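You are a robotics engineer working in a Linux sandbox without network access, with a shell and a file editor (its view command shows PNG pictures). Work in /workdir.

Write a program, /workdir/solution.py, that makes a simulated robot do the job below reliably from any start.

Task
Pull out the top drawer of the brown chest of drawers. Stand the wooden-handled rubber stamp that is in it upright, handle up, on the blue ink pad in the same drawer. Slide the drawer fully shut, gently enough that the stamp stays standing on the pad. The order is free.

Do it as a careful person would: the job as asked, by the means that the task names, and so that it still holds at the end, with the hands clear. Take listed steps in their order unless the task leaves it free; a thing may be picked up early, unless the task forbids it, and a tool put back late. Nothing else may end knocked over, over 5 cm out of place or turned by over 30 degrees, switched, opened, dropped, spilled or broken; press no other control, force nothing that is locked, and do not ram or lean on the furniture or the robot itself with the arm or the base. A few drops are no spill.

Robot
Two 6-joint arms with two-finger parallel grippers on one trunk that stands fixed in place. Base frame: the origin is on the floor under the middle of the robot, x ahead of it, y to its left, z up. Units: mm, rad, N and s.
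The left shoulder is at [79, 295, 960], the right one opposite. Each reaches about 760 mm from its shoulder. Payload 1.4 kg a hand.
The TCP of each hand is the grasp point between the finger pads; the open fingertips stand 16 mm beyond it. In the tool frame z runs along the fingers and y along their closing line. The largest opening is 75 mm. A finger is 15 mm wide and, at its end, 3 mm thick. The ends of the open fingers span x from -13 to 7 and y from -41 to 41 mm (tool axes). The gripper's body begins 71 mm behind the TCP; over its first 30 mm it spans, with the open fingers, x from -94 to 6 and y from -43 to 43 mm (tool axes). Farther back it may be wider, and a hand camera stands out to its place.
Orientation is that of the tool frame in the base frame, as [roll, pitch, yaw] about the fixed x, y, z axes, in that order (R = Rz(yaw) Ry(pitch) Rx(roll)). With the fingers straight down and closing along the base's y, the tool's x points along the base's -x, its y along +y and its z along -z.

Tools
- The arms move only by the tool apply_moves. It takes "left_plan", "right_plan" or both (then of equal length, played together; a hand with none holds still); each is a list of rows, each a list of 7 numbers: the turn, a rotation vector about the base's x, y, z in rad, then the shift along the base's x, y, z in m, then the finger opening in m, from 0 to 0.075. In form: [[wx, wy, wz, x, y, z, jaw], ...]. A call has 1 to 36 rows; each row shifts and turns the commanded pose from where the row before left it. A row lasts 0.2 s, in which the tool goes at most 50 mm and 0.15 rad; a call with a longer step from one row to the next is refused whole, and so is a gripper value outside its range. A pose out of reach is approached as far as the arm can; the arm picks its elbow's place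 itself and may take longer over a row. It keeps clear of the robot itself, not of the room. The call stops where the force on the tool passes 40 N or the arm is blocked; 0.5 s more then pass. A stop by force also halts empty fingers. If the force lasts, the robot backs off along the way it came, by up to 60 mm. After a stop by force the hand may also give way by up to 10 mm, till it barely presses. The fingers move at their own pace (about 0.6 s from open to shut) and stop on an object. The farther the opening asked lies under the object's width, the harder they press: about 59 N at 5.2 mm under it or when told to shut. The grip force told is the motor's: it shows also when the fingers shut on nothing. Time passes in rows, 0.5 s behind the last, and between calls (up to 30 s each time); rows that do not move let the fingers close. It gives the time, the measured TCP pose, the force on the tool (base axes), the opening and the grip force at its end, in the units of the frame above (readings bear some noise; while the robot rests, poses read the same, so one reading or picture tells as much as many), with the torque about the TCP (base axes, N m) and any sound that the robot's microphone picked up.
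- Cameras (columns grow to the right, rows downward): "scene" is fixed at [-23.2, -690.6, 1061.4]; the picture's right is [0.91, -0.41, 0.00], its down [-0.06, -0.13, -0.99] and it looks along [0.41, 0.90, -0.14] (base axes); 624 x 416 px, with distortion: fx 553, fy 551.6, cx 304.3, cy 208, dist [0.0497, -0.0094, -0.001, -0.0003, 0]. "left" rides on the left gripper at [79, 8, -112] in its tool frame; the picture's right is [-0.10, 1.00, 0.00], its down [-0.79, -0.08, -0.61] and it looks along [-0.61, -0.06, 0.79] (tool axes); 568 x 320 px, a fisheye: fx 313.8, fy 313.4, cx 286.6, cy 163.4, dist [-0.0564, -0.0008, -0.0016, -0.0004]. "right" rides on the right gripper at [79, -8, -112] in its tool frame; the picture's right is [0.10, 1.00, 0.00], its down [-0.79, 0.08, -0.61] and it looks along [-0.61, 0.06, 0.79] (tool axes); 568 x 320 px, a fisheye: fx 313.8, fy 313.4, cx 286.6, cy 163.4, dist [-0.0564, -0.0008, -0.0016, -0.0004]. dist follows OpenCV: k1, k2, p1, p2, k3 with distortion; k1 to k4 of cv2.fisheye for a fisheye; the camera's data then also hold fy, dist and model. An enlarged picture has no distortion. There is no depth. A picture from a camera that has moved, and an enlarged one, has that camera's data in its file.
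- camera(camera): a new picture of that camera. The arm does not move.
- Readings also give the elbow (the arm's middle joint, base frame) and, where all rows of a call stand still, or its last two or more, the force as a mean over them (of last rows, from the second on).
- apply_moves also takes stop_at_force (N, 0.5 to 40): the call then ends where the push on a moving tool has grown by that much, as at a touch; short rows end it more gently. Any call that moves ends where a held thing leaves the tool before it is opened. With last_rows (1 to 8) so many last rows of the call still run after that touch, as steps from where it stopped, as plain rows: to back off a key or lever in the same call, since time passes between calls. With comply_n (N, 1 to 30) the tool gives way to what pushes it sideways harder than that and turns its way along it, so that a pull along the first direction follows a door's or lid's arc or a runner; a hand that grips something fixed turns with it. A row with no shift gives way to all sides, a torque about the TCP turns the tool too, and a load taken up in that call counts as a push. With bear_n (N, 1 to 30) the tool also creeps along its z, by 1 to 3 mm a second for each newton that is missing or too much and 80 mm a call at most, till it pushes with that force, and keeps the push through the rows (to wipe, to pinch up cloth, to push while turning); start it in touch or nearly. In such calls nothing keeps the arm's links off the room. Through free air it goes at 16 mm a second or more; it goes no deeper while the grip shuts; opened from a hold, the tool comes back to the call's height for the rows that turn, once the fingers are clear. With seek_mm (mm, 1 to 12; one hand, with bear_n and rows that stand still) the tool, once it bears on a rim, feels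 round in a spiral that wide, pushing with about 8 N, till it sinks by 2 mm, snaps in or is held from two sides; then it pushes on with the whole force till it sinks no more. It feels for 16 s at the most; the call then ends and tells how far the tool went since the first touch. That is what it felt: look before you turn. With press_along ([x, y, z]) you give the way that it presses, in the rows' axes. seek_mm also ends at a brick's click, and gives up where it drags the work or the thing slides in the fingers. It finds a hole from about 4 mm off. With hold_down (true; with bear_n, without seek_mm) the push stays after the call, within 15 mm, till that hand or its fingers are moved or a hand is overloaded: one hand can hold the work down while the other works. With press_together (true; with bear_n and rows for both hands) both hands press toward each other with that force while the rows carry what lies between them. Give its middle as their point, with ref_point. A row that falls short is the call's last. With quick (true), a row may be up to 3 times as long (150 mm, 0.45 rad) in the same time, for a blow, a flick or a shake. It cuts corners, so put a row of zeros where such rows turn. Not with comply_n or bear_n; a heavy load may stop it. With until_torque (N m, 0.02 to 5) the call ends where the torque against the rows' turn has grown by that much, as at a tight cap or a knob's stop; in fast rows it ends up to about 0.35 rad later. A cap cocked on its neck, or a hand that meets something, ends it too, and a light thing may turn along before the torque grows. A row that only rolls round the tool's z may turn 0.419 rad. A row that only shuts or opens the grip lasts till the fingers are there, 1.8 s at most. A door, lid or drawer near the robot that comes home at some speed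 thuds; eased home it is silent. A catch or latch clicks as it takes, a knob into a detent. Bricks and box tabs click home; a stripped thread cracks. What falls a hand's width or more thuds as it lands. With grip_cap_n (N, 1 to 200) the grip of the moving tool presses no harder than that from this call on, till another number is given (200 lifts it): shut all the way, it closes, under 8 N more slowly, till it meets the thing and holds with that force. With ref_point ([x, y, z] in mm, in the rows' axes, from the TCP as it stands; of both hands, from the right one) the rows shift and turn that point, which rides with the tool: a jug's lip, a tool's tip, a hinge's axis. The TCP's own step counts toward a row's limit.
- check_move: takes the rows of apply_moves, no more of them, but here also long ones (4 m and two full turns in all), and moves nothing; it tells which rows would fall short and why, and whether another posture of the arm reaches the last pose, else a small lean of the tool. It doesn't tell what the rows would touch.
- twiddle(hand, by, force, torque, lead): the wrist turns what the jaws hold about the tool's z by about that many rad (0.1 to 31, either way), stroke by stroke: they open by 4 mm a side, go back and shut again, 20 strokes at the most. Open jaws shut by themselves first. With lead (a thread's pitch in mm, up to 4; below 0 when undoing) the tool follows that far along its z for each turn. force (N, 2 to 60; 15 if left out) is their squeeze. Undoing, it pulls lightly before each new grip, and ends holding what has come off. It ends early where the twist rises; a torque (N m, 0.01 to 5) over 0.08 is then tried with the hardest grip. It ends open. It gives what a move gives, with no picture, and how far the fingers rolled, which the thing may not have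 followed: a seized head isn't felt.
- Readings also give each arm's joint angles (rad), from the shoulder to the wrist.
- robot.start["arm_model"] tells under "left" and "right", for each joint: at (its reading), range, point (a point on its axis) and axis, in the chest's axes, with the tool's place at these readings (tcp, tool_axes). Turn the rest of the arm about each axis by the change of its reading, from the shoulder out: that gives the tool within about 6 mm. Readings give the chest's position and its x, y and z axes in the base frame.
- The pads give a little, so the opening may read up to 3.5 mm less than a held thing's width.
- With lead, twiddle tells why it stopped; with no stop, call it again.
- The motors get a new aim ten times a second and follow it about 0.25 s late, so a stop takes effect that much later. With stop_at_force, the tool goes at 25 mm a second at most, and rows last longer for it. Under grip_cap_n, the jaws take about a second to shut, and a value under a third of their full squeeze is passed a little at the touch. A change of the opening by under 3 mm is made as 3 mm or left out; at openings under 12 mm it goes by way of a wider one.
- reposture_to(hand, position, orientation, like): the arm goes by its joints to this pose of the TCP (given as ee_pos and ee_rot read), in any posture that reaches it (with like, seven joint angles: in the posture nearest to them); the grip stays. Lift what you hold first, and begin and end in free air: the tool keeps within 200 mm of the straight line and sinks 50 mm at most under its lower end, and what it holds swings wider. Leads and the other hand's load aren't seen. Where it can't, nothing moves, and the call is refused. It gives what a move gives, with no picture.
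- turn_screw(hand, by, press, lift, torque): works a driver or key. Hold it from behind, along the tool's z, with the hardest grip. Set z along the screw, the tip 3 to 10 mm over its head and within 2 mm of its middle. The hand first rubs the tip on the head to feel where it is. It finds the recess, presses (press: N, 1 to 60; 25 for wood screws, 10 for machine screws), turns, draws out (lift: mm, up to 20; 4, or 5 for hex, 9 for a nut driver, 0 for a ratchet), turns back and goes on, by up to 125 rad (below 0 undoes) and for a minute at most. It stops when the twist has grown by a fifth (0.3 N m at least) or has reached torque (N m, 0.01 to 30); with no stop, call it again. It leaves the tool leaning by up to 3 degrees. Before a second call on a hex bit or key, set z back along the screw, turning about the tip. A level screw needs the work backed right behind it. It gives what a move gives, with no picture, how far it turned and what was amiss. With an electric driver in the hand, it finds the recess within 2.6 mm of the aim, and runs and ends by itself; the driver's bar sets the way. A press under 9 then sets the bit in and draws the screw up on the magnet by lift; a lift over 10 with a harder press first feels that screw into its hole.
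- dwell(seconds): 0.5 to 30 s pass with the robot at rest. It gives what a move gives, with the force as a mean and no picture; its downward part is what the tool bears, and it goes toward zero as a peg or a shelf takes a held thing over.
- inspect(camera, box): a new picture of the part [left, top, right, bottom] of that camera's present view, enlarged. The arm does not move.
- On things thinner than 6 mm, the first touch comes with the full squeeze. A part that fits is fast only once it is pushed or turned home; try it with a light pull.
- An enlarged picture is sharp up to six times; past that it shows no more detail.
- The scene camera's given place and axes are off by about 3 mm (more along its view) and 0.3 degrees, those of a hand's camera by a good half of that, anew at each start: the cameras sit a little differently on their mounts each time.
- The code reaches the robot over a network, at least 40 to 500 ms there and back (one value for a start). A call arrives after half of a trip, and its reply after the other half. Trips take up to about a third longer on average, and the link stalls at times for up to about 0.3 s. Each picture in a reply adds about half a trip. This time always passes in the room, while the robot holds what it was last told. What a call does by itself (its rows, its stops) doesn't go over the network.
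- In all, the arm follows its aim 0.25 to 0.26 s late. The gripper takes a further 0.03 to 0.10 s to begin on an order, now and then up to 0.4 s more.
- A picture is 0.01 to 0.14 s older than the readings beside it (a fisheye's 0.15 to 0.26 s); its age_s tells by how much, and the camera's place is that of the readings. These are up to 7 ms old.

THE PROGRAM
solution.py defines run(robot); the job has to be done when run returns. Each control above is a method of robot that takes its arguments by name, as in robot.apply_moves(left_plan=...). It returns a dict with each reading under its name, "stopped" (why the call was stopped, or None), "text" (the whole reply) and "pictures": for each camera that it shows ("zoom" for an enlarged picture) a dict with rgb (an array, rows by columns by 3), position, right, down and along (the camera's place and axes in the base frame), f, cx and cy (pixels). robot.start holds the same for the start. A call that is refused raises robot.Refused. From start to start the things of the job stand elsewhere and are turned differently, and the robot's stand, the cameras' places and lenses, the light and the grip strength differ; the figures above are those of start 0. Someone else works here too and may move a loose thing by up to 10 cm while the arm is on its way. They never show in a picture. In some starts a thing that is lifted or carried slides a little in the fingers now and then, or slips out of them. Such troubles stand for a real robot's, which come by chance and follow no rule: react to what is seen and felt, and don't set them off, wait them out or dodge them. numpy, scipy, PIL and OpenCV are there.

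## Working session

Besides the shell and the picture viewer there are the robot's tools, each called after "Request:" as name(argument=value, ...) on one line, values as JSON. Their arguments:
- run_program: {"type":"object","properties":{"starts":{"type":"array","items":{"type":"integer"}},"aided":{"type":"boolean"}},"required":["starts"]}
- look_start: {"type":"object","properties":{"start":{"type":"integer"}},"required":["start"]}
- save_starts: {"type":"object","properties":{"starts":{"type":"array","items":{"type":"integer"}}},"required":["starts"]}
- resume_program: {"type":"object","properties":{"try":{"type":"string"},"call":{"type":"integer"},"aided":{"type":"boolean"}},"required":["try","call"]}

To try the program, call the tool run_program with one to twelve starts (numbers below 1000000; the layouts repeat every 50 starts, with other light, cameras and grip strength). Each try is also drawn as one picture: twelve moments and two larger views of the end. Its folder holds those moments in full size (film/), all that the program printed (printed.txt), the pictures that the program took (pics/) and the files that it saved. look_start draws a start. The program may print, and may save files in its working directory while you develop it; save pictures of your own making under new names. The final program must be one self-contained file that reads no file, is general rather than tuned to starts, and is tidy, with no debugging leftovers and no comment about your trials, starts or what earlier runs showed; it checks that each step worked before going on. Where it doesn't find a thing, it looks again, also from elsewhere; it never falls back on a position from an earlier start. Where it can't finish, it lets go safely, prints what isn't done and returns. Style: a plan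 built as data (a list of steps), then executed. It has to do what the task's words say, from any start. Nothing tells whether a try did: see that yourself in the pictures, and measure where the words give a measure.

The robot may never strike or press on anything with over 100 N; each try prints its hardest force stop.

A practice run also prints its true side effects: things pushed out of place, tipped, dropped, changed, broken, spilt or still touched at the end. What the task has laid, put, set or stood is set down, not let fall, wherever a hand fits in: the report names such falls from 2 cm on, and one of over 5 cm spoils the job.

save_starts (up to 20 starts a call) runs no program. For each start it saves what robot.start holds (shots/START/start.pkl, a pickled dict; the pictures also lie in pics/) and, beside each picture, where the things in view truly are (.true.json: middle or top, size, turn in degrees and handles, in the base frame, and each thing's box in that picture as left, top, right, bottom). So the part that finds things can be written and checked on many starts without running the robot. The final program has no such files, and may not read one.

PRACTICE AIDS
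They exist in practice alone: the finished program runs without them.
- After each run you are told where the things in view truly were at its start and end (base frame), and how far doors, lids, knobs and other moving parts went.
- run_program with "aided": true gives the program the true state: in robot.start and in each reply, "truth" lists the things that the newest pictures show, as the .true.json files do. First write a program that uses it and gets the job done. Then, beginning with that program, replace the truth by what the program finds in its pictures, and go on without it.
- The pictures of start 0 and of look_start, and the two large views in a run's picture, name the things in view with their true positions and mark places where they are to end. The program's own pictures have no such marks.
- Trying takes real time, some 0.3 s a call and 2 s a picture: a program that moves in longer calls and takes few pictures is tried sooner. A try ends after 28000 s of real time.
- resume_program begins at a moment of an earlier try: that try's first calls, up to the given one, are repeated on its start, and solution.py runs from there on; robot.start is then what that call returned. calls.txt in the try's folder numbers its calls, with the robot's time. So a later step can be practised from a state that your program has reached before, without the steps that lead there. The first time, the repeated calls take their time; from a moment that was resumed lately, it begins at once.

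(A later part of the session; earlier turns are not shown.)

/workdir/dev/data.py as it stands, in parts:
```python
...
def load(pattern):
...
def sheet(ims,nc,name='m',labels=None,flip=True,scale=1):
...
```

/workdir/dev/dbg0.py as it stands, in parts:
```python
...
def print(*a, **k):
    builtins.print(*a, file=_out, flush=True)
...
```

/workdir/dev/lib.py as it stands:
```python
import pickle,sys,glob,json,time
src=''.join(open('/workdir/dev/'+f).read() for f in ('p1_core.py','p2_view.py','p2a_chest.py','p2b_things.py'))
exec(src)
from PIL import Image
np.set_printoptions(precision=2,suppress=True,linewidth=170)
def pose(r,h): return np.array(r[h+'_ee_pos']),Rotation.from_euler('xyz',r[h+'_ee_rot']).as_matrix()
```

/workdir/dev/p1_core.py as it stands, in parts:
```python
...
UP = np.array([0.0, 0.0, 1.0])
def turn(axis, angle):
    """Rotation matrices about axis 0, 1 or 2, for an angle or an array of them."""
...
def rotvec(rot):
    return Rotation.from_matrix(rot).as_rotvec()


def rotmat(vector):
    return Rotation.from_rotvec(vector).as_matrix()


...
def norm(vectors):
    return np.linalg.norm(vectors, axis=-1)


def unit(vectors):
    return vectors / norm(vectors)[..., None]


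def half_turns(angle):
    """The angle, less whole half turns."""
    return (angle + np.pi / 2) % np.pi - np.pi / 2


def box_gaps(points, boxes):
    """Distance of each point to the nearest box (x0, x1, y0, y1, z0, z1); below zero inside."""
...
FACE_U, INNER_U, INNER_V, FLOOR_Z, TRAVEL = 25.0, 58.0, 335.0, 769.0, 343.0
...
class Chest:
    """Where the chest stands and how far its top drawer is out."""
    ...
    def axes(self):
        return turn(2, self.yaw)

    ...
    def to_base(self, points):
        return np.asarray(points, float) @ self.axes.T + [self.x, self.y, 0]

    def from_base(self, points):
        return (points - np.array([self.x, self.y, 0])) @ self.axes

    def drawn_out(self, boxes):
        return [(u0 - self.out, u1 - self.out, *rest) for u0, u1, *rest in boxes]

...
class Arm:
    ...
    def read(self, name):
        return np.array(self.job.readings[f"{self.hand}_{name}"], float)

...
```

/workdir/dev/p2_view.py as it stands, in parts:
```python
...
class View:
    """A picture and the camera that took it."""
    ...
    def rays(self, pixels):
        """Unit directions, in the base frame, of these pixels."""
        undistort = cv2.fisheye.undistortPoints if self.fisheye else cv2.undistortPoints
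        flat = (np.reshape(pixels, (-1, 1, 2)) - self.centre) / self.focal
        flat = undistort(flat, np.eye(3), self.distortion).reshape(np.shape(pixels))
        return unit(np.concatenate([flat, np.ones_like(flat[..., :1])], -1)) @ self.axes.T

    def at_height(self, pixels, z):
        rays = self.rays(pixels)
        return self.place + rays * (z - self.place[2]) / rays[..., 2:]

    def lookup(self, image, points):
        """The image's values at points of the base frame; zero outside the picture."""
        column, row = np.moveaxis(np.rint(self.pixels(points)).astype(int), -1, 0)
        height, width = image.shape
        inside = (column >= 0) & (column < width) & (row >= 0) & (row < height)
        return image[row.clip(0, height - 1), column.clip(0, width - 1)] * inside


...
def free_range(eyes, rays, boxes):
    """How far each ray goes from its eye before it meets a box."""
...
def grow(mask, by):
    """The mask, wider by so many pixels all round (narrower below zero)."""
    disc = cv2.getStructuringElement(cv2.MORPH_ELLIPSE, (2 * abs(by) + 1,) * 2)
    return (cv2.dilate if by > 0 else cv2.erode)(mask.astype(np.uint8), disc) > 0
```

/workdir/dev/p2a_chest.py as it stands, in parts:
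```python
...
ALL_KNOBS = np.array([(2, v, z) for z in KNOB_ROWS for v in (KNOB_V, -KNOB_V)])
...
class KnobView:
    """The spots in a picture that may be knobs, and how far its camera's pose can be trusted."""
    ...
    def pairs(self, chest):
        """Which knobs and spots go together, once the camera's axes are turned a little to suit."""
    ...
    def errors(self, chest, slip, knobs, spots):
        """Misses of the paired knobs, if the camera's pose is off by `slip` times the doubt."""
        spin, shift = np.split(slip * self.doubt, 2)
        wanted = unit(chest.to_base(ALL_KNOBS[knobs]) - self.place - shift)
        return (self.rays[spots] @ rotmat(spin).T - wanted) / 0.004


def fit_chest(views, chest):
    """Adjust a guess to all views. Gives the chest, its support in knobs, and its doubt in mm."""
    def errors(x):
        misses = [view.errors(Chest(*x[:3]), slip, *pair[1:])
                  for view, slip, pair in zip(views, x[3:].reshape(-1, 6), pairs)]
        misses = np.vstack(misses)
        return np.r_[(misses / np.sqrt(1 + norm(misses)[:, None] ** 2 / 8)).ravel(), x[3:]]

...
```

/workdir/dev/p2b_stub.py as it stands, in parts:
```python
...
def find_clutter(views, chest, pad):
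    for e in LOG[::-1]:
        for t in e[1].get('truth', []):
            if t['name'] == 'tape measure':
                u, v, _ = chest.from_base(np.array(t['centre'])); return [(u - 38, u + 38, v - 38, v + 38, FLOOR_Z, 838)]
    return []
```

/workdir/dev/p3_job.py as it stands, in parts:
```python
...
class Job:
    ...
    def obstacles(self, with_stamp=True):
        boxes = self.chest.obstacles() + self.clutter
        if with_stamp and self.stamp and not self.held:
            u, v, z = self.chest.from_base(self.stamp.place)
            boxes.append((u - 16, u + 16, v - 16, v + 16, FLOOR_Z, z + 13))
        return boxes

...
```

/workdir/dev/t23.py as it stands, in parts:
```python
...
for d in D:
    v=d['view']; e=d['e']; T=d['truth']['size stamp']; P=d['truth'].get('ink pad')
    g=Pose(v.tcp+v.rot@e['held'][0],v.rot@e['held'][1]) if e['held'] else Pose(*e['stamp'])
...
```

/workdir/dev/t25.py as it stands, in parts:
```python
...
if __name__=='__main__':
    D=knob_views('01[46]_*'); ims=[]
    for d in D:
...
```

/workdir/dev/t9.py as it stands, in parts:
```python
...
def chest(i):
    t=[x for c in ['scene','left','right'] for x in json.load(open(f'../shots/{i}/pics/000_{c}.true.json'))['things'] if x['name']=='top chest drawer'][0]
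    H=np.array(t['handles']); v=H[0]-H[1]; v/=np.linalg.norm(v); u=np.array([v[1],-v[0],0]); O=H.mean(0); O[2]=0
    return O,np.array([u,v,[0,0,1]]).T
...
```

```bash
cd /workdir/dev && cat > t27.py <<'E'
from data import *
import lib,os
def true_chest(truth):
    H = np.array([t for t in truth if t['name'] == 'top chest drawer'][0]['handles']); v = H[0] - H[1]
    return Chest(*H.mean(0)[:2], np.arctan2(-v[0], v[1]))
if not os.path.exists('kv.pkl'):
    X=[]
    for i in sorted(map(int,os.listdir('../shots'))):
        s=pickle.load(open(f'../shots/{i}/start.pkl','rb'))
        T=true_chest([x for c in ['scene','left','right'] for x in json.load(open(f'../shots/{i}/pics/000_{c}.true.json'))['things']])
        X.append((i,(T.x,T.y,T.yaw),[KnobView(View(s['pictures'][c])).__dict__ for c in ('scene','left','right')],[None,pose(s,'left'),pose(s,'right')]))
    pickle.dump(X,open('kv.pkl','wb'))
X=pickle.load(open('kv.pkl','rb'))
def mk(d):
    v=KnobView.__new__(KnobView); v.__dict__.update(d); return v
# residuals in the scene view, and camera slips in the hand views, with the true chest
R=[];S=[]
for i,T,V,P in X:
    T=Chest(*T)
    for d,p in zip(V,P):
        v=mk(d); _,k,s=v.pairs(T)
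        if p is None:
            for a,b in zip(k,s):
                w=T.to_base(ALL_KNOBS[a])-v.place; e=(v.rays[b]*norm(w)-w)@T.axes; R.append(np.r_[a,e,(unit(w)@T.axes)[1]>0])
        elif len(k)>=6:
            f=least_squares(lambda x:np.r_[v.errors(T,x,k,s).ravel(),x/5],np.zeros(6),loss='soft_l1'); x=f.x*v.doubt
            S.append(np.r_[x[:3]@p[1],x[3:]@p[1],np.sqrt(np.mean(f.fun[:-6]**2))])
R=np.array(R); S=np.array(S)
for a in range(8):
    for side in (0,1):
        m=(R[:,0]==a)&(R[:,4]==side)
        if m.sum(): print(a,side,m.sum(),np.median(R[m,1:4],0),R[m,1:4].std(0))
print(len(S),S.mean(0)*[57,57,57,1,1,1,1],S.std(0)*[57,57,57,1,1,1,1])
A=np.c_[S[:,:3],np.ones(len(S))]; B=np.linalg.lstsq(A,S[:,3:6],rcond=None)[0]; print(B,(S[:,3:6]-A@B).std(0))
E
python t27.py
```

```text
0 0 25 [-3.93 -3.42  2.22] [3.91 2.77 3.37]
0 1 24 [-3.15  2.42  2.13] [7.63 3.58 6.98]
1 0 19 [-2.85 -2.36  1.23] [13.12  2.74 10.25]
1 1 22 [-1.64  0.58  0.94] [3.17 3.61 2.75]
2 0 11 [-1.87 -4.77  3.97] [4.72 3.19 3.38]
2 1 29 [-2.    0.72 -0.72] [12.02  5.14  7.39]
3 0 21 [-5.41 -5.23  4.54] [18.14  7.61 10.12]
4 1 4 [-3.5   6.75  3.46] [34.78  7.72 14.54]
5 0 10 [-6.18 -6.41  4.35] [6.94 3.96 2.78]
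7 0 1 [14.95  1.87  8.56] [0. 0. 0.]
46 [-0.06 -1.1  -1.15  1.17 -3.21  1.7   0.43] [1.44 2.06 1.9  6.09 4.49 5.4  0.32]
[[  -4.44  -17.14   52.33]
 [-147.01   40.88  -93.64]
 [   0.61   81.58   10.91]
 [  -1.66   -0.8     0.16]] [3.07 3.28 3.3 ]
```

```bash
cd /workdir/dev && cat > t28.py <<'E'
exec(open('t27.py').read().split('# residuals')[0])
def errors(self, chest, slip, knobs, spots):
    spin, shift = np.split(slip * self.doubt, 2)
    wanted = unit(chest.to_base(lib.ALL_KNOBS[knobs]) - self.place - shift - np.cross(spin,self.lever))
    return (self.rays[spots] @ rotmat(spin).T - wanted) / self.sig
KnobView.errors=errors
for name,L,dr,ds,u,sig in [('base',0,.04,8,2,.004),('u-2',0,.04,8,-2,.004),('piv',1,.035,4,-2,.004),('piv',1,.035,6,-2,.004),('piv',1,.035,4,-2,.003),('nopiv',0,.03,5,-2,.004)]:
    E=[]; lib.ALL_KNOBS[:,0]=u
    for i,T,V,P in X:
        T=Chest(*T); V=[mk(d) for d in V]
        for v,p in zip(V,P):
            v.lever=L*p[1]@[123,0,70] if p else np.zeros(3); v.sig=sig
            if p: v.doubt=np.repeat((dr,ds),3)
        c,sup,doubt=fit_chest(V,replace(T,x=T.x+10,y=T.y+10,yaw=T.yaw+.02)); E.append(np.r_[T.from_base(np.array([c.x,c.y,0]))[:2],np.degrees(c.yaw-T.yaw)])
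    E=np.array(E); print(name,dr,ds,u,sig,np.mean(E,0),E.std(0),abs(E).max(0))
E
python t28.py
```

```text
base 0.04 8 2 0.004 [-1.49 -0.09 -0.13] [5.73 8.26 1.17] [24.48 27.97  3.46]
u-2 0.04 8 -2 0.004 [ 2.51 -0.1  -0.13] [5.73 8.31 1.17] [28.47 28.2   3.46]
piv 0.035 4 -2 0.004 [ 3.4   0.25 -0.06] [5.73 8.98 1.19] [27.79 32.83  3.76]
piv 0.035 6 -2 0.004 [ 3.42  0.25 -0.06] [5.87 8.88 1.19] [29.58 33.01  3.82]
piv 0.035 4 -2 0.003 [ 3.41 -0.25 -0.12] [5.51 8.81 1.19] [25.18 33.67  3.69]
nopiv 0.03 5 -2 0.004 [ 2.41  0.74 -0.07] [5.77 8.1  1.25] [28.11 29.28  3.85]
```

```bash
cd /workdir/dev && cp p2b_things.py old_p2b.py && cp p3_job.py old2_p3.py && cat > p2b_things.py <<'E'


# ---------------------------------------------------------------- finding the things in the drawer

HEAD_Z, HEAD_SIZE = 66.0, 29.0
PAD_HEIGHT, FELT_SIZE = 13.5, np.array([102.0, 64.0])
INSIDE = [(INNER_U, depth, -INNER_V, INNER_V, FLOOR_Z, top) for depth, top in ((300, 885), (500, 850))]


@dataclass(frozen=True)
class Pose:
    """The middle of the stamp's head or of the pad's felt, and its axes (x along the long side)."""
    place: np.ndarray
    rot: np.ndarray

    @property
    def yaw(self):
        return np.arctan2(self.rot[1, 0], self.rot[0, 0])

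    def carry(self, points):
        return self.place + np.asarray(points) @ self.rot.T

    def own(self, points):
        return (points - self.place) @ self.rot


@dataclass(frozen=True)
class Fit:
    """A fitted pose, how well its outline matches, the share in sight, and how odd the pose is."""
    pose: Pose
    match: float
    shown: float
    oddity: float
    cost: float

    @property
    def quality(self):
        return self.match * min(self.shown / 0.6, 1) - self.oddity / 40


def slab(length, width, *heights):
    return np.array(list(product((-length / 2, 0, length / 2), (-width / 2, 0, width / 2), heights)))


def lathed(*profile):
    ring = turn(2, np.arange(16) * np.pi / 8)[..., 0]
    return np.vstack([radius * ring + height * UP for height, radius in profile])


class Thing:
    """Convex parts of one colour, `vague` parts that may show others, and the ways it can rest.

    A rest is an orientation and the height that the thing's origin then has.
    """

    def __init__(self, name, plain, vague, origin, rests):
        self.name, self.rests = name, rests
        self.points = np.vstack([*vague, *plain]) - origin * UP
        self.cuts = np.cumsum([len(part) for part in (*vague, *plain)])[:-1]
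        self.values = [1] * len(vague) + [2] * len(plain)

    def draw(self, pixels, size):
        """The silhouette for these pixels of its points: 2 on plain parts, 1 on vague ones."""
        mask = np.zeros(size, np.uint8)
        for part, value in zip(np.split(np.rint(16 * pixels).astype(np.int32), self.cuts), self.values):
            cv2.fillConvexPoly(mask, cv2.convexHull(part), value, shift=4)
        return mask

    def at_rest(self, pose, lift=0.0):
        """The nearest pose in which it rests on the drawer's floor, or `lift` above that."""
        rest, height = max(self.rests, key=lambda rest: pose.rot[2] @ rest[0][2])
        righting = rotmat(np.cross(pose.rot @ rest[2], UP))
        return Pose(np.r_[pose.place[:2], height + lift], righting @ pose.rot)


STAMP = Thing("stamp", [slab(62, 30, 18), lathed((18, 9), (29, 6.5)), lathed((29, 6.5), (47, 7.7)),
                        lathed((47, 7.7), (61, 15), (73, 13.8), (78, 4.5))],
              [slab(62, 30, 4, 18)], HEAD_Z,
              [(np.eye(3), FLOOR_Z + HEAD_Z), (turn(0, np.pi / 2), FLOOR_Z + 15), (turn(1, -1.9), FLOOR_Z + 15)])
PAD = Thing("ink pad", [slab(*FELT_SIZE, 0)], [], 0, [(np.eye(3), FLOOR_Z + PAD_HEIGHT)])


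def total(image, mask):
    return cv2.mean(image, mask)[0] * cv2.countNonZero(mask)


def lenient(errors):
    """Errors that count less and less beyond two standard deviations."""
    return 2 * np.sqrt(np.log1p(np.square(errors) / 4))


def shadow_tint(tint, darkness, lining):
    """The tint of the drawer's white lining, which grows with the depth of the shadow on it."""
    tints, depths = tint[lining], darkness[lining]
    curve = np.minimum(0.2 * darkness, 0.14)
    for depth in np.arange(0.1, 1.5, 0.1):
        alike = np.sort(tints[abs(depths - depth) < 0.08])
        if len(alike) > 2000:
            curve = np.maximum(curve, alike[-2000] * (darkness / depth).clip(None, 1))
    return curve.clip(0).astype(np.float32)


class Sight:
    """What a hand camera shows of the open drawer: maps from -1 (no) over 0 (hidden) to 1 (yes)."""

    def __init__(self, view, chest, stamp=None):
        self.view, self.chest = view, chest
        height, width = view.free.shape
        grid = np.stack(np.meshgrid(np.arange(1.5, width, 4), np.arange(1.5, height, 4)), -1)
        eye, rays = chest.from_base(view.place), view.rays(grid) @ chest.axes
        ranges = free_range(eye, rays, chest.obstacles())
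        inside = box_gaps(eye + rays * ranges[..., None], chest.drawn_out(INSIDE)) < 1
        inside, near = cv2.resize(inside.astype(np.uint8), (width, height)), np.zeros_like(view.free)
        if stamp:
            clear = cv2.resize(ranges, (width, height)) > norm(stamp.place - view.place) - 10
            near = grow(self.outline(STAMP, stamp), 25) & grow(clear, -10)
        self.sure = (grow(inside, -10) | near) & view.free
        self.maybe = (grow(inside, 20) | near) & view.free
        lining = self.sure & ~near
        if lining.sum() < 2000:
            lining, self.sure, self.maybe = view.free, np.zeros_like(near), np.zeros_like(near)

        soft = cv2.GaussianBlur(view.rgb.astype(np.float32), (0, 0), 1)
        logs = np.log(soft + 8)
        lit = lining & (logs[..., 1] > np.percentile(logs[lining, 1], 90) - 0.1)
        red, green, blue = cv2.split(logs - np.median(logs[lit], axis=0))
        warm = red - 0.6 * green - 0.4 * blue
        self.yellow, self.dark = (2 * green - red - blue > 0.3) & self.sure, green < -1.5
        felt = self.known(blue - red, 0.17, 0.4)
        wood = self.known(warm - shadow_tint(warm, -green, lining), 0.055, 0.35)
        wood[grow(self.yellow, 2) | ((wood < 0) & (felt < 0) & self.dark)] = 0
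        self.maps = {STAMP: wood, PAD: felt}
        slope = norm(np.dstack([cv2.Sobel(soft, -1, *order) for order in ((1, 0), (0, 1))])) / 8
        ridge = slope / np.maximum(cv2.dilate(slope, np.ones((5, 5))), 2.5 + 0.02 * soft[..., 1])
        self.edges = (ridge ** 2 - 0.3) * self.maybe

    def known(self, value, least, share):
        """Where the value passes both `least` and a share of its nearby peak."""
        limit = np.maximum(least, share * cv2.dilate(cv2.blur(value, (3, 3)), np.ones((7, 7))))
        score = (2 * (value / limit - 1)).clip(-1, 1)
        return np.where(self.sure, score, score.clip(0) * self.maybe).astype(np.float32)

    def outline(self, thing, pose):
        return thing.draw(self.view.pixels(pose.carry(thing.points)), self.view.free.shape) > 0

    def hide_behind(self, stamp):
        """Take no notice of the felt where the stamp covers it."""
        lower = replace(stamp, place=stamp.carry(-4 * UP))
        self.maps[PAD][grow(self.outline(STAMP, stamp) | self.outline(STAMP, lower), 3)] = 0

    def patches(self, mask, least, most):
        """Pixels of the mask's three largest patches between these areas, in mm2."""
        count, labels = cv2.connectedComponents(grow(mask & self.sure, 2).astype(np.uint8))
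        found = []
        for label in range(1, count):
            pixels = np.argwhere((labels == label) & mask)[:, ::-1].astype(float)
            span = self.view.at_height(pixels.mean(0), FLOOR_Z + 25) - self.view.place
            area = len(pixels) * min(norm(span), 800) ** 2 / self.view.focal.prod()
            if len(pixels) > 25 and least < area < most:
                found.append((area, pixels))
        return [pixels for _, pixels in sorted(found, key=lambda patch: -patch[0])[:3]]

    def centred(self, thing, rot, height, pixels):
        """A pose near this height that puts the thing's silhouette over the pixels."""
        view, reaches = self.view, np.arange(100, 800, 4.0)
        pose = Pose(view.place + 250 * view.rays(pixels.mean(0)), rot)
        for _ in range(3):
            own = np.argwhere(self.outline(thing, pose) & self.sure)[:, ::-1]
            if not len(own):
                break
            ray = view.rays(view.pixels(pose.place) + pixels.mean(0) - own.mean(0))
            by_size = norm(pose.place - view.place) * np.sqrt(0.8 * len(own) / len(pixels))
            misfit = np.hypot((view.place[2] + reaches * ray[2] - height) / 8, np.log(reaches / by_size) / 0.2)
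            pose = Pose(view.place + reaches[misfit.argmin()] * ray, rot)
        return pose

    def shifted(self, thing, pose, reach):
        """The pose, moved across the line of sight by up to `reach` mm to cover the most of its map."""
        view, distance = self.view, norm(pose.place - self.view.place)
        by = int(reach * view.focal[0] / distance)
        gains = np.pad(np.maximum(self.maps[thing], 0.35 * self.maps[thing]), by)
        cover = cv2.matchTemplate(gains, self.outline(thing, pose).astype(np.float32), cv2.TM_CCORR)
        shift = np.subtract(cv2.minMaxLoc(cover)[3], by)
        return replace(pose, place=view.place + distance * view.rays(view.pixels(pose.place) + shift))

    def fit(self, thing, start, prior, tries=600):
        """Fit a thing's silhouette to its map and to the edges; `prior` gives a pose's errors."""
        view = self.view
        pixels = view.pixels(start.carry(thing.points))
        extent = max(np.ptp(pixels, axis=0).max(), 10)
        side, zoom = int(1.6 * extent) + 20, 200 / extent
        corner = np.rint((pixels.min(0) + pixels.max(0) - side) / 2)
        crop = np.c_[zoom * np.eye(2), zoom * (0.5 - corner) - 0.5]
        window, edges = (cv2.warpAffine(image, crop, (int(side * zoom),) * 2)
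                         for image in (self.maps[thing], self.edges))
        gains, losses = window.clip(0) / (120 * zoom), window.clip(None, 0) / (340 * zoom)
        line = start.place - view.place
        across = unit(np.cross(line, view.axes[:, 1]))
        steps = np.array([across * norm(line), np.cross(line, across), 3 * line]) / 60

        def pose_for(x):
            return Pose(start.place + x[:3] @ steps, rotmat(x[3:] * [0.05, 0.05, 0.2]) @ start.rot)

        def draw(pose):
            pixels = view.pixels(pose.carry(thing.points))
            return thing.draw((pixels - corner + 0.5) * zoom - 0.5, window.shape)

        def cost(x, sharpness):
            pose = pose_for(x)
            mask = draw(pose)
            rim = (cv2.erode(mask, None) == 0) * mask
            return (np.square(prior(pose)).sum() / 2 - total(gains, mask) - total(losses, mask >> 1)
                    - sharpness * total(edges, rim))

        x = np.zeros(6)
        for size, sharpness in ((1, 0), (0.8, 0.04), (-0.4, 0.04)):
            options = dict(initial_simplex=x + size * np.eye(7, 6, -1), maxfev=tries // 3, xatol=0.03, fatol=0.02)
            result = minimize(cost, x, (sharpness,), "Nelder-Mead", options=options)
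            x = result.x
        pose = pose_for(x)
        mask = draw(pose)
        hits, misses = (window[mask > 0] > 0).sum(), (window[mask > 1] < 0).sum()
        strays = (window[grow(mask, 25) & (mask == 0)] > 0).sum()
        shown = np.count_nonzero(window[mask > 0]) / max(np.count_nonzero(mask), 1)
        return Fit(pose, hits / (hits + misses + strays + 1), shown, np.square(prior(pose)).sum() / 2, result.fun)

    def level(self, resting):
        """The prior for a thing that rests as high and as level as in this pose."""
        def errors(pose):
            doubt = np.hypot(4, 0.04 * norm((pose.place - self.view.tcp)[:2]))
            return np.r_[(pose.place - resting.place)[2] / doubt, (pose.rot[2] - resting.rot[2]) / 0.045]
        return errors

    def search(self, thing):
        """The best fit anywhere in the drawer, if there is a fair one."""
        fits = []
        for rank, (rest, height) in enumerate(thing.rests):
            prior = self.level(Pose(height * UP, rest))
            for pixels in self.patches(self.maps[thing] > 0, 250, 12000):
                starts = [self.centred(thing, turn(2, yaw) @ rest, height, pixels)
                          for yaw in np.arange(8 if rank else 4) * np.pi / 4]
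                rough = min((self.fit(thing, start, prior, 150) for start in starts), key=lambda fit: fit.cost)
                fit = self.fit(thing, rough.pose, prior)
                u, v, _ = self.chest.from_base(fit.pose.place)
                if INNER_U - 15 < u + self.chest.out < 520 and abs(v) < INNER_V + 20:
                    fits.append(replace(fit, oddity=fit.oddity + 3 * bool(rank)))
            if any(fit.quality > 0.8 for fit in fits):
                break
        return max((fit for fit in fits if fit.quality > 0.25), key=lambda fit: fit.quality, default=None)

    def follow(self, thing, guess, reach):
        """The fit for a thing that should rest within `reach` mm of the guess."""
        level = self.level(guess)

        def errors(pose):
            return np.r_[level(pose), lenient((pose.place - guess.place)[:2] / (reach / 3)),
                         lenient(rotvec(pose.rot @ guess.rot.T)[2] / 0.08)]

        return min((self.fit(thing, start, errors) for start in (guess, self.shifted(thing, guess, reach))),
                   key=lambda fit: fit.cost)

    def in_hand(self, guess):
        """The fit for the stamp in the fingers, where it may have slid or swung from the guess."""
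        tool = self.view.rot

        def errors(pose):
            return lenient(np.r_[(pose.place - guess.place) @ tool / [4, 1.5, 4],
                                 rotvec(pose.rot @ guess.rot.T) @ tool / [0.07, 0.14, 0.1]])

        starts = [replace(guess, rot=rotmat(swing * tool[:, 1]) @ guess.rot) for swing in (0, -0.3, 0.3)]
        return min((self.fit(STAMP, start, errors) for start in starts), key=lambda fit: fit.cost)

    def clutter(self):
        """The places, in the chest's frame, of the black and yellow things in sight."""
        places = []
        for pixels in self.patches(self.yellow | self.dark, 500, 15000):
            if self.yellow[tuple(pixels.astype(int).T[::-1])].sum() > 12:
                middle = (pixels.min(0) + pixels.max(0)) / 2
                places.append(self.chest.from_base(self.view.at_height(middle, FLOOR_Z + 34)))
        return places
E
cat > t24.py <<'E'
from data import *
D=[d for d in load('01[46]_*') if 'survey' in d['tag'] or d['tag'].startswith('look/run') and d['jaw']>70]
for d in D:
    v=d['view']; T=d['truth'].get('size stamp'); P=d['truth'].get('ink pad'); M=d['truth'].get('tape measure'); t=time.time()
    S=Sight(v,d['chest'])
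    f=S.search(STAMP)
    if f and f.quality>.5: S.hide_behind(f.pose)
    p=S.search(PAD)
    o=f"{d['id']:10} {'C' if 'closely' in d['tag'] else ' '}"
    def vis(c): return 'v' if v.lookup(S.sure,np.array(c)) else '-'
    o+=f" S{vis(T['centre']) if T else ' '} "+(f"{f.quality:.2f} {'LYING' if f.pose.rot[2,2]<.7 else ''}"+(f"{np.rint(f.pose.carry([0,0,-27])-T['centre'])} {np.degrees(half_turns(f.pose.yaw-np.radians(T['yaw']))):.0f}" if T else 'FALSE') if f else 'none'); o=o.ljust(48)
    if P: c=np.r_[P['centre'][:2],782.5]+turn(2,np.radians(P['yaw']))@[0,-36,0]
    o+=f" P{vis(c) if P else ' '} "+(f"{p.quality:.2f} "+(f"{np.rint(p.pose.place-c)} {np.degrees(half_turns(p.pose.yaw-np.radians(P['yaw']))):.0f}" if P else 'FALSE') if p else 'none'); o=o.ljust(80)
    o+=f" M{vis(M['centre']) if M else ' '} "+' '.join(str(np.rint(q-d['chest'].from_base(np.array(M['centre'])))[:2]) if M else 'FALSE' for q in S.clutter())
    print(o.replace('. ',' ').replace('.]',']'))
E
time python t24.py
```

```text
014_0:46     Sv 0.83 [38  3 14] 5             Pv 0.90 [19 -6 -9] 7         Mv [54 -6]
014_0:49     Sv 0.88 [ 1  7 11] -3            Pv none                         M- 
014_10:32    Sv 0.61 [-52  80 -15] 6          Pv 0.37 [-30  58  -1] -3     Mv 
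014_10:35    Sv 0.88 [ 5  2 10] 1             Pv 0.90 [1 1 4] 2            M- 
014_13:31    Sv 0.84 [ 2  3 14] 3             Pv 0.93 [ 7 -6  3] 1         Mv 
014_13:34    Sv 0.84 [-11   3   2] 1          Pv 0.92 [ -3  28 -13] 0      Mv 
014_14:43    Sv 0.81 [-33  24 -15] -4         Pv 0.81 [-22   3 -22] 2      Mv [-70  92]
014_14:46    Sv 0.80 [6 2 1] 15               Pv 0.70 [  1  23 -15] 5      Mv [14  7]
014_2:45     Sv 0.81 [15 -8 13] 1             Pv none                         Mv [ 9 -8]
014_2:48     Sv 0.50 [-17  33  15] -4         Pv 0.85 [-3 -4 -8] -1        Mv 
014_3:35     Sv 0.84 [-14  -5  -1] 5          Pv 0.91 [ -9  14 -14] 2      Mv [ -7 -11]
014_3:38     Sv 0.72 [ 6  1 12] 3             Pv 0.89 [15 -7  5] 0         Mv 
014_6:31     Sv 0.94 [-11   8   2] 3          Pv 0.89 [-25   8  11] 1      Mv [-16   2]
014_6:34     Sv 0.79 [-4  8 23] 3             Pv 0.95 [ -0 -15   0] 2      Mv [ 4 60]
014_7:42     Sv 0.89 [-2  1  8] -2            Pv 0.93 [4 1 7] -3           Mv [-20  -0]
014_7:45     Sv 0.80 [ 3 13  7] -1            Pv 0.90 [10 -5 -3] -0        Mv 
014_8:31     Sv 0.68 [-15  15  -4] -0         Pv 0.88 [ -5  -4 -13] -2     Mv [-29  65]
014_8:34     Sv 0.84 [-6 -1  7] 2             Pv 0.75 [-2 28 -8] 3         Mv [2 3]
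014_9:44     Sv 0.78 [ 19 -10   2] -4         Pv 0.54 [ 34  40 -19] -1     Mv [-5 -6]
014_9:47     Sv 0.87 [-2  8 -2] -1            P- none                         Mv 
016_15:28    Sv 0.85 [ 14 -21   9] 1          P- 0.93 [ 11 -19  -3] 3      Mv 
016_15:31    Sv 0.85 [-13 -27 -12] 7          Pv 0.63 [-21 -61 -14] 11     M- 
016_15:34  C S- none                             Pv 0.95 [ -0 -10  -2] 3      M- 
016_15:36  C Sv 0.94 [-1 -9  1] 2             P- none                         M- 
016_17:30    Sv 0.86 [12  8 18] 3             Pv 0.92 [18 -0  3] 0         M  
016_17:33    Sv 0.87 [-4  6 17] -1            Pv 0.91 [ 6 36  9] 0         Mv [25 19]
016_17:36  C S- none                             Pv 0.97 [10  3 -1] 2         M  
016_17:38  C Sv 0.90 [  8 -10  12] 2          Pv 0.92 [  2 -19   2] 2      Mv 
016_19:28    Sv 0.87 [-4  4 -3] -2            Pv 0.89 [  0   0 -13] -0     Mv 
016_19:31    Sv 0.79 [-11 -25  -7] 7          Pv 0.57 [-36 -56 -15] 13     M- 
016_19:34  C S- none                             Pv 0.94 [-0  1 -5] 0         M- 
016_19:37  C Sv 0.92 [0 5 0] 7                Pv 0.84 [-37   0   6] 11     Mv 
016_20:37    Sv 0.88 [-27   8   0] -7         Pv 0.89 [-27  -0  -1] -3     Mv 
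016_20:39    Sv 0.84 [-28   5   2] -4         Pv 0.88 [-26  -3   1] -2     Mv 
016_20:41  C Sv 0.85 [-15   3   1] -4         Pv 0.95 [-9  2 -2] -2        Mv [-30  20]
016_20:43  C Sv 0.91 [-3  6 -0] -5            P- none                         M- 
016_21:26    Sv 0.88 [3 4 3] -0               Pv 0.84 [-2  2  9] -0        Mv 
016_21:29    Sv 0.87 [5 2 9] -6               Pv 0.91 [24 28  7] -5        M- 
016_21:32  C S- none                             Pv 0.94 [ 1 -6 -4] -0        M- 
016_21:34  C Sv 0.94 [-2 -8  1] -2            P- none                         M- 
016_22:26    Sv 0.86 [15 -3  1] 3             Pv 0.92 [15 -5 -5] 2         Mv [20 18]
016_22:29    Sv 0.78 [-15 -18  -0] 2          Pv 0.75 [-12  20 -18] 3      M- 
016_22:32  C S- 0.39 [ 7 -0 -0] -17           Pv 0.94 [-3 -7 -3] 2         M- 
016_22:34  C Sv 0.87 [-9 -9  0] -0            P- none                         M- [ 5 23]
016_23:26    Sv 0.51 [-20   4   0] -2         Pv 0.86 [-19  -0   4] -2     Mv 
016_23:29    Sv 0.86 [ 5 -6  0] 2             Pv 0.87 [  4  -1 -10] 8      M- 
016_23:32  C S- none                             Pv 0.93 [-3 -5 -5] -2        Mv [-21  18]
016_23:35  C Sv 0.94 [2 7 1] 1                P- none                         Mv [12 16]
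016_24:29    Sv 0.81 [21 -8 10] 0             Pv 0.84 [29 -6 19] 1         M- 
016_24:31    Sv 0.84 [ 27 -14   2] -0         P- none                         Mv [ 2 -9]
016_24:33  C Sv none                             Pv 0.94 [ 6 27 -2] -1        Mv [19 69]
016_24:35  C Sv 0.89 [-8 27 -2] -1            Pv 0.92 [-2 24  6] -2        M- 
016_51:27    S- 0.58 LYING[-11 -41 -23] 68    Pv 0.88 [ 8 -5 -8] -1        Mv [-21  40]
016_51:30    Sv 0.84 [ -1 -20   1] 0          Pv 0.75 [-13 -29   5] -1     Mv [7 0]
016_51:33  C S- none                             Pv 0.94 [ 5 -3 -4] -0        M- 
016_51:35  C Sv 0.94 [-4 -4 -2] -0            Pv 0.98 [-2 -6 -2] -0        Mv [-22  10]
016_53:28    Sv 0.85 [10  2  1] -0            Pv 0.88 [ 5  5 10] -1        Mv [ 8 33]
016_53:31    Sv 0.87 [-10 -14  -2] 5          Pv 0.70 [ -8 -16  -4] 4      Mv [ 7 -3]
016_53:34  C Sv 0.93 [ 4 -7  4] -1            Pv 0.95 [ 8 -8 -0] -1        M- 
016_53:36  C Sv 0.97 [  7 -11   3] -1         Pv 0.95 [ 9 -9  0] -0        M- 
016_60:26    Sv 0.55 [219 267  25] 9          Pv 0.95 [-40  23  -4] -5     Mv 
016_60:29    Sv 0.84 [ 2 -6 13] 0             Pv 0.86 [ 4  2 -2] 3         M- 
016_60:31  C S- none                             Pv 0.92 [ 1 15  3] 1         M- 
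016_60:33  C Sv 0.90 [2 7 1] 1                P- none                         Mv [13 32]
016_63:27    Sv 0.92 [ 7 -4  8] 5             Pv 0.91 [ 12 -12  -7] 1      Mv 
016_63:30    Sv 0.84 [-10  -5   1] 1          Pv 0.47 [  3  37 -15] 0      Mv [10  8]
016_63:33  C S- 0.71 LYING[ 28 -18 -17] 86    Pv 0.97 [  3 -10  -1] 0      M- 
016_63:35  C Sv 0.93 [ -4 -13   6] 0          P- none                         Mv 
real	2m24.745s
user	2m21.964s
sys	0m1.611s
```

```bash
cd /workdir/dev && cat > t29.py <<'E'
from data import *
D=[d for d in load('01[46]_*') if 'survey' in d['tag'] or d['tag'].startswith('look/run') and d['jaw']>70]
ims=[];labs=[]
for d in D:
    v=d['view']; M=d['truth'].get('tape measure')
    if not M: continue
    S=Sight(v,d['chest'])
    if not v.lookup(S.sure,np.array(M['centre'])): continue
    c=np.rint(v.pixels(np.array(M['centre']))).astype(int)
    im=v.rgb.copy(); m=np.zeros_like(im); m[S.sure]=(90,90,90); m[S.dark&S.sure]=(0,0,255); m[S.yellow]=(255,255,0)
    cr=lambda a:np.pad(a,((70,70),(70,70),(0,0)))[c[1]:c[1]+140,c[0]:c[0]+140]
    ims+=[(255*(cr(im)/255)**.6).astype('u1'),cr(m)]; labs+=[d['id'],'']
sheet(ims,14,labels=labs)
E
python t29.py && echo ok
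```

```text
ok
```

View /workdir/pics/m.png

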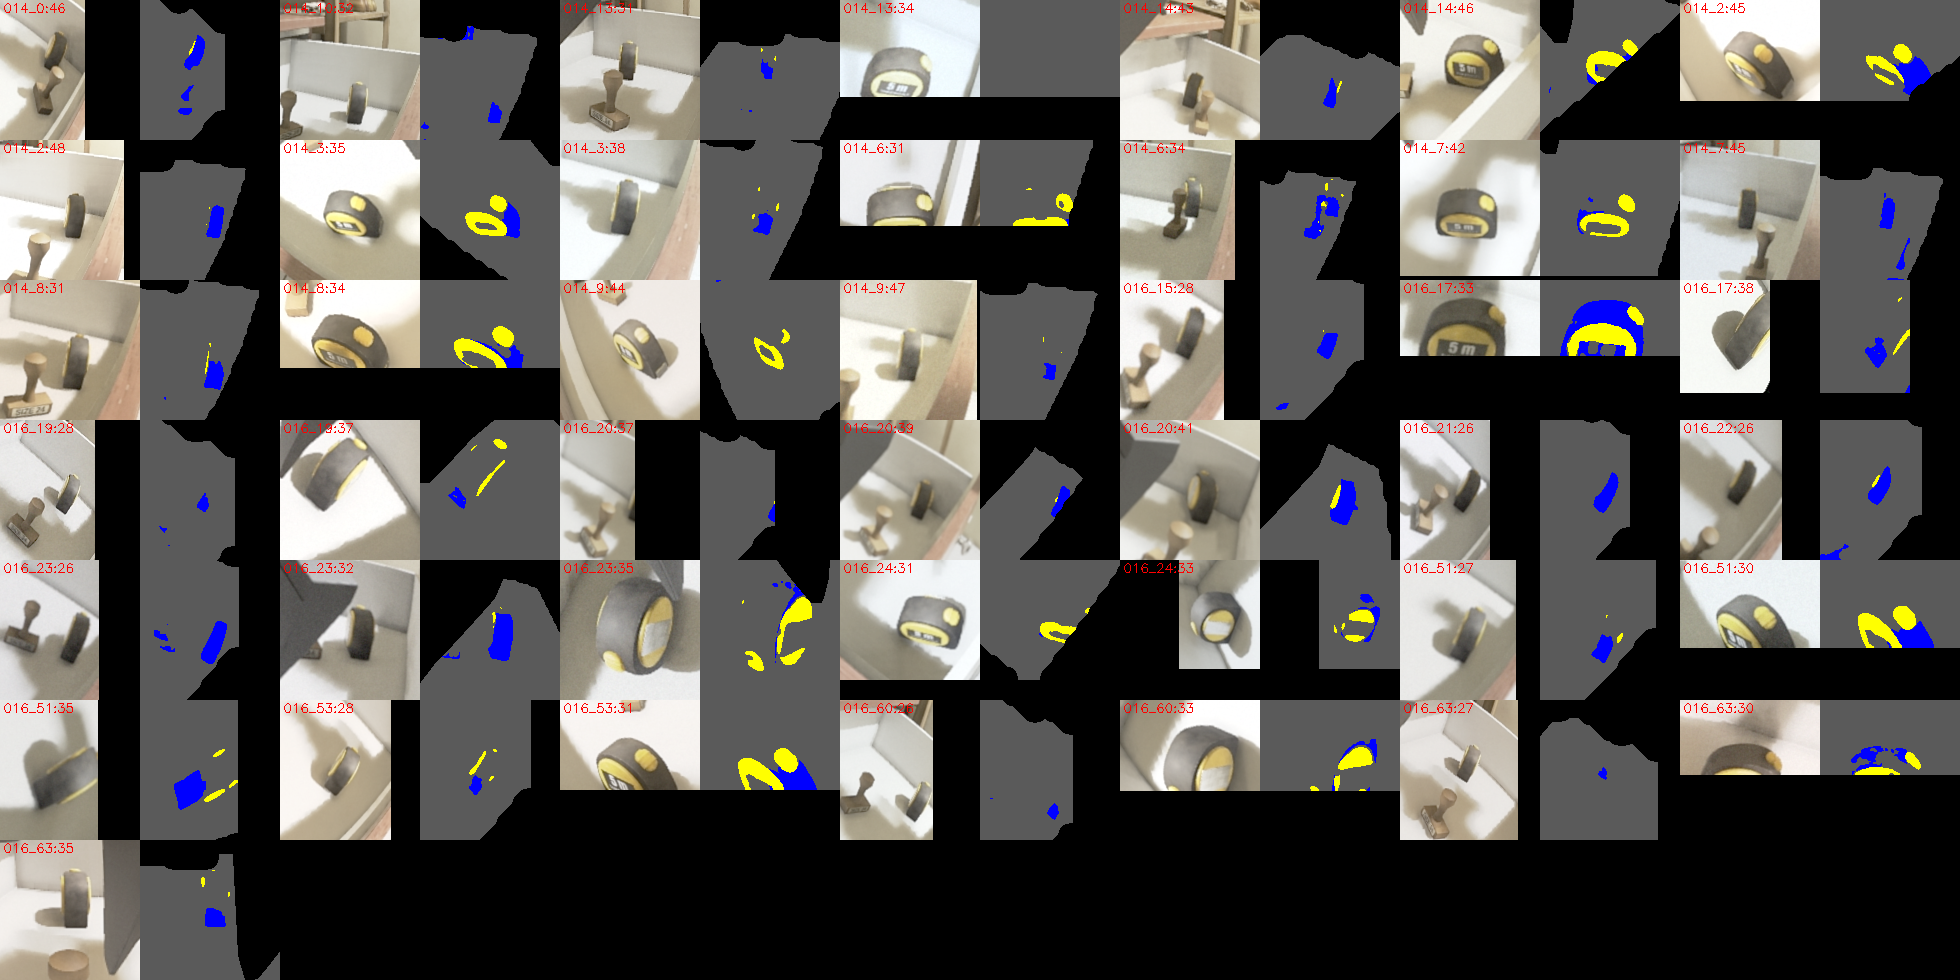

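```bash
cd /workdir/dev && python - <<'E'
s=open('p2b_things.py').read()
s=s.replace('''PAD = Thing("ink pad", [slab(*FELT_SIZE, 0)], [], 0, [(np.eye(3), FLOOR_Z + PAD_HEIGHT)])
''','''PAD = Thing("ink pad", [slab(*FELT_SIZE, 0)], [], 0, [(np.eye(3), FLOOR_Z + PAD_HEIGHT)])
TAPE = Thing("tape measure", [lathed((-15, 34), (15, 34)) @ turn(0, np.pi / 2)], [], 0, [(np.eye(3), FLOOR_Z + 33)])
''')
s=s.replace('''        self.yellow, self.dark = (2 * green - red - blue > 0.3) & self.sure, green < -1.5
''','''        yellow = grow(2 * green - red - blue > 0.3, 1)
        dimness = cv2.morphologyEx(green, cv2.MORPH_CLOSE, np.ones((KS, KS))) - green
''')
s=s.replace('''        wood[grow(self.yellow, 2) | ((wood < 0) & (felt < 0) & self.dark)] = 0
        self.maps = {STAMP: wood, PAD: felt}
''','''        wood[yellow | ((wood < 0) & (felt < 0) & (green < -1.5))] = 0
        tape = self.known(np.where(yellow, 1.5, dimness), TH, 0.5) * ~grow((wood > 0) | (felt > 0), 2)
        self.maps = {STAMP: wood, PAD: felt, TAPE: tape}
''')
s=s[:s.index('    def clutter(self)')].rstrip()+'\nKS,TH=71,0.8\n'
open('p2b_things.py','w').write(s)
E
cat > t29.py <<'E'
from data import *
import lib
D=[d for d in load('01[46]_*') if 'survey' in d['tag'] or d['tag'].startswith('look/run') and d['jaw']>70]
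ims=[];labs=[]
for d in D:
    v=d['view']; M=d['truth'].get('tape measure')
    S=Sight(v,d['chest']); f=S.search(TAPE); vis=M and v.lookup(S.sure,np.array(M['centre']))
    if f or vis: print(d['id'],'v' if vis else '-',f and (round(f.quality,2),np.rint(f.pose.place-M['centre']) if M else 'FALSE'))
    if not vis: continue
    c=np.rint(v.pixels(np.array(M['centre']))).astype(int)
    im=v.rgb.copy(); m=np.dstack([(S.maps[TAPE]*127+128).astype('u1')]*3)
    if f: o=S.outline(TAPE,f.pose); im[o&~grow(o,-1)]=(0,255,0)
    cr=lambda a:np.pad(a,((70,70),(70,70),(0,0)))[c[1]:c[1]+140,c[0]:c[0]+140]
    ims+=[(255*(cr(im)/255)**.6).astype('u1'),cr(m)]; labs+=[d['id'],'']
sheet(ims,14,labels=labs)
E
python t29.py | sed 's/np.float64//; s/array//' | paste - - 
```

```text
014_0:46 v ((0.69), ([ 45., -54.,  -8.]))	014_10:32 v ((0.64), ([-52., 110., -17.]))
014_10:35 - ((0.85), ([-93., 218.,   2.]))	014_13:31 v ((0.82), ([ 17., -23.,   3.]))
014_13:34 v ((0.26), ([-43.,  18.,  -1.]))	014_14:43 v ((0.81), ([-59.,  72.,  -6.]))
014_14:46 v ((0.81), ([ -4., -11.,   8.]))	014_2:45 v ((0.73), ([  5., -14.,  -3.]))
014_2:48 v ((0.61), ([-19.,  26.,  -4.]))	014_3:35 v ((0.69), ([ -5., -18.,   0.]))
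014_3:38 v ((0.71), ([ 3., 10., -0.]))	014_6:31 v ((0.61), ([-8.,  7.,  3.]))
014_6:34 v ((0.61), ([ 15., -27.,   8.]))	014_7:42 v ((0.9), ([-12.,  -2.,   5.]))
014_7:45 v ((0.93), ([-10.,  56.,  17.]))	014_8:31 v ((0.78), ([-24.,  34.,  -7.]))
014_8:34 v ((0.78), ([-2.,  0.,  4.]))	014_9:44 v ((0.7), ([10., -6., -7.]))
014_9:47 v ((0.69), ([ -4.,  12., -11.]))	016_15:28 v ((0.78), ([ 8.,  6., 22.]))
016_15:31 - ((0.45), ([ 50., 444.,  98.]))	016_15:34 - ((0.35), ([-99., 461.,  -0.]))
016_15:36 - ((0.27), ([  7., 161.,  -4.]))	016_17:30 - ((0.72), 'FALSE')
016_17:33 v ((0.83), ([1., 7., 8.]))	016_17:38 v ((0.78), ([ 33., -14.,  -9.]))
016_19:28 v ((0.68), ([-8., 17., -8.]))	016_19:31 - ((0.52), ([-33., 512.,  90.]))
016_19:37 v ((0.71), ([17., 18.,  2.]))	016_20:37 v None
016_20:39 v ((0.73), ([-64.,  68.,  26.]))	016_20:41 v ((0.7), ([-24.,  26.,   4.]))
016_20:43 - ((0.25), ([ 95., 313.,  -1.]))	016_21:26 v ((0.81), ([-5., 36., 11.]))
016_21:32 - ((0.26), ([102., 445.,  -5.]))	016_22:26 v ((0.72), ([15., 23.,  6.]))
016_22:29 - ((0.37), ([-8., -6., -2.]))	016_22:34 - ((0.48), ([-1.,  6.,  2.]))
016_23:26 v ((0.7), ([-30.,  48.,  17.]))	016_23:29 - ((0.32), ([218., -71.,  -3.]))
016_23:32 v ((0.88), ([-23.,  27.,   4.]))	016_23:35 v ((0.52), ([18.,  6., -4.]))
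016_24:29 - ((0.37), ([19., -5., -0.]))	016_24:31 v ((0.59), ([ 21., -18.,  -0.]))
016_24:33 v ((0.87), ([180., 395.,   2.]))	016_24:35 - ((0.72), ([121., 399.,   6.]))
016_51:27 v ((0.69), ([ 55., 306.,   4.]))	016_51:30 v ((0.81), ([ -4., -12.,  -1.]))
016_51:35 v ((0.68), ([-15.,  19.,   2.]))	016_53:28 v ((0.64), ([ 4., 37.,  6.]))
016_53:31 v ((0.79), ([ -3., -12.,  -1.]))	016_60:26 v ((0.88), ([-135.,  319.,    3.]))
016_60:29 - ((0.79), ([-97., 201.,   1.]))	016_60:33 v ((0.61), ([17., 20., -3.]))
016_63:27 v ((0.63), ([ 14., -19.,  -7.]))	016_63:30 v ((0.71), ([5., 6., 1.]))
016_63:35 v ((0.68), ([ -2., -15.,   2.]))	
```

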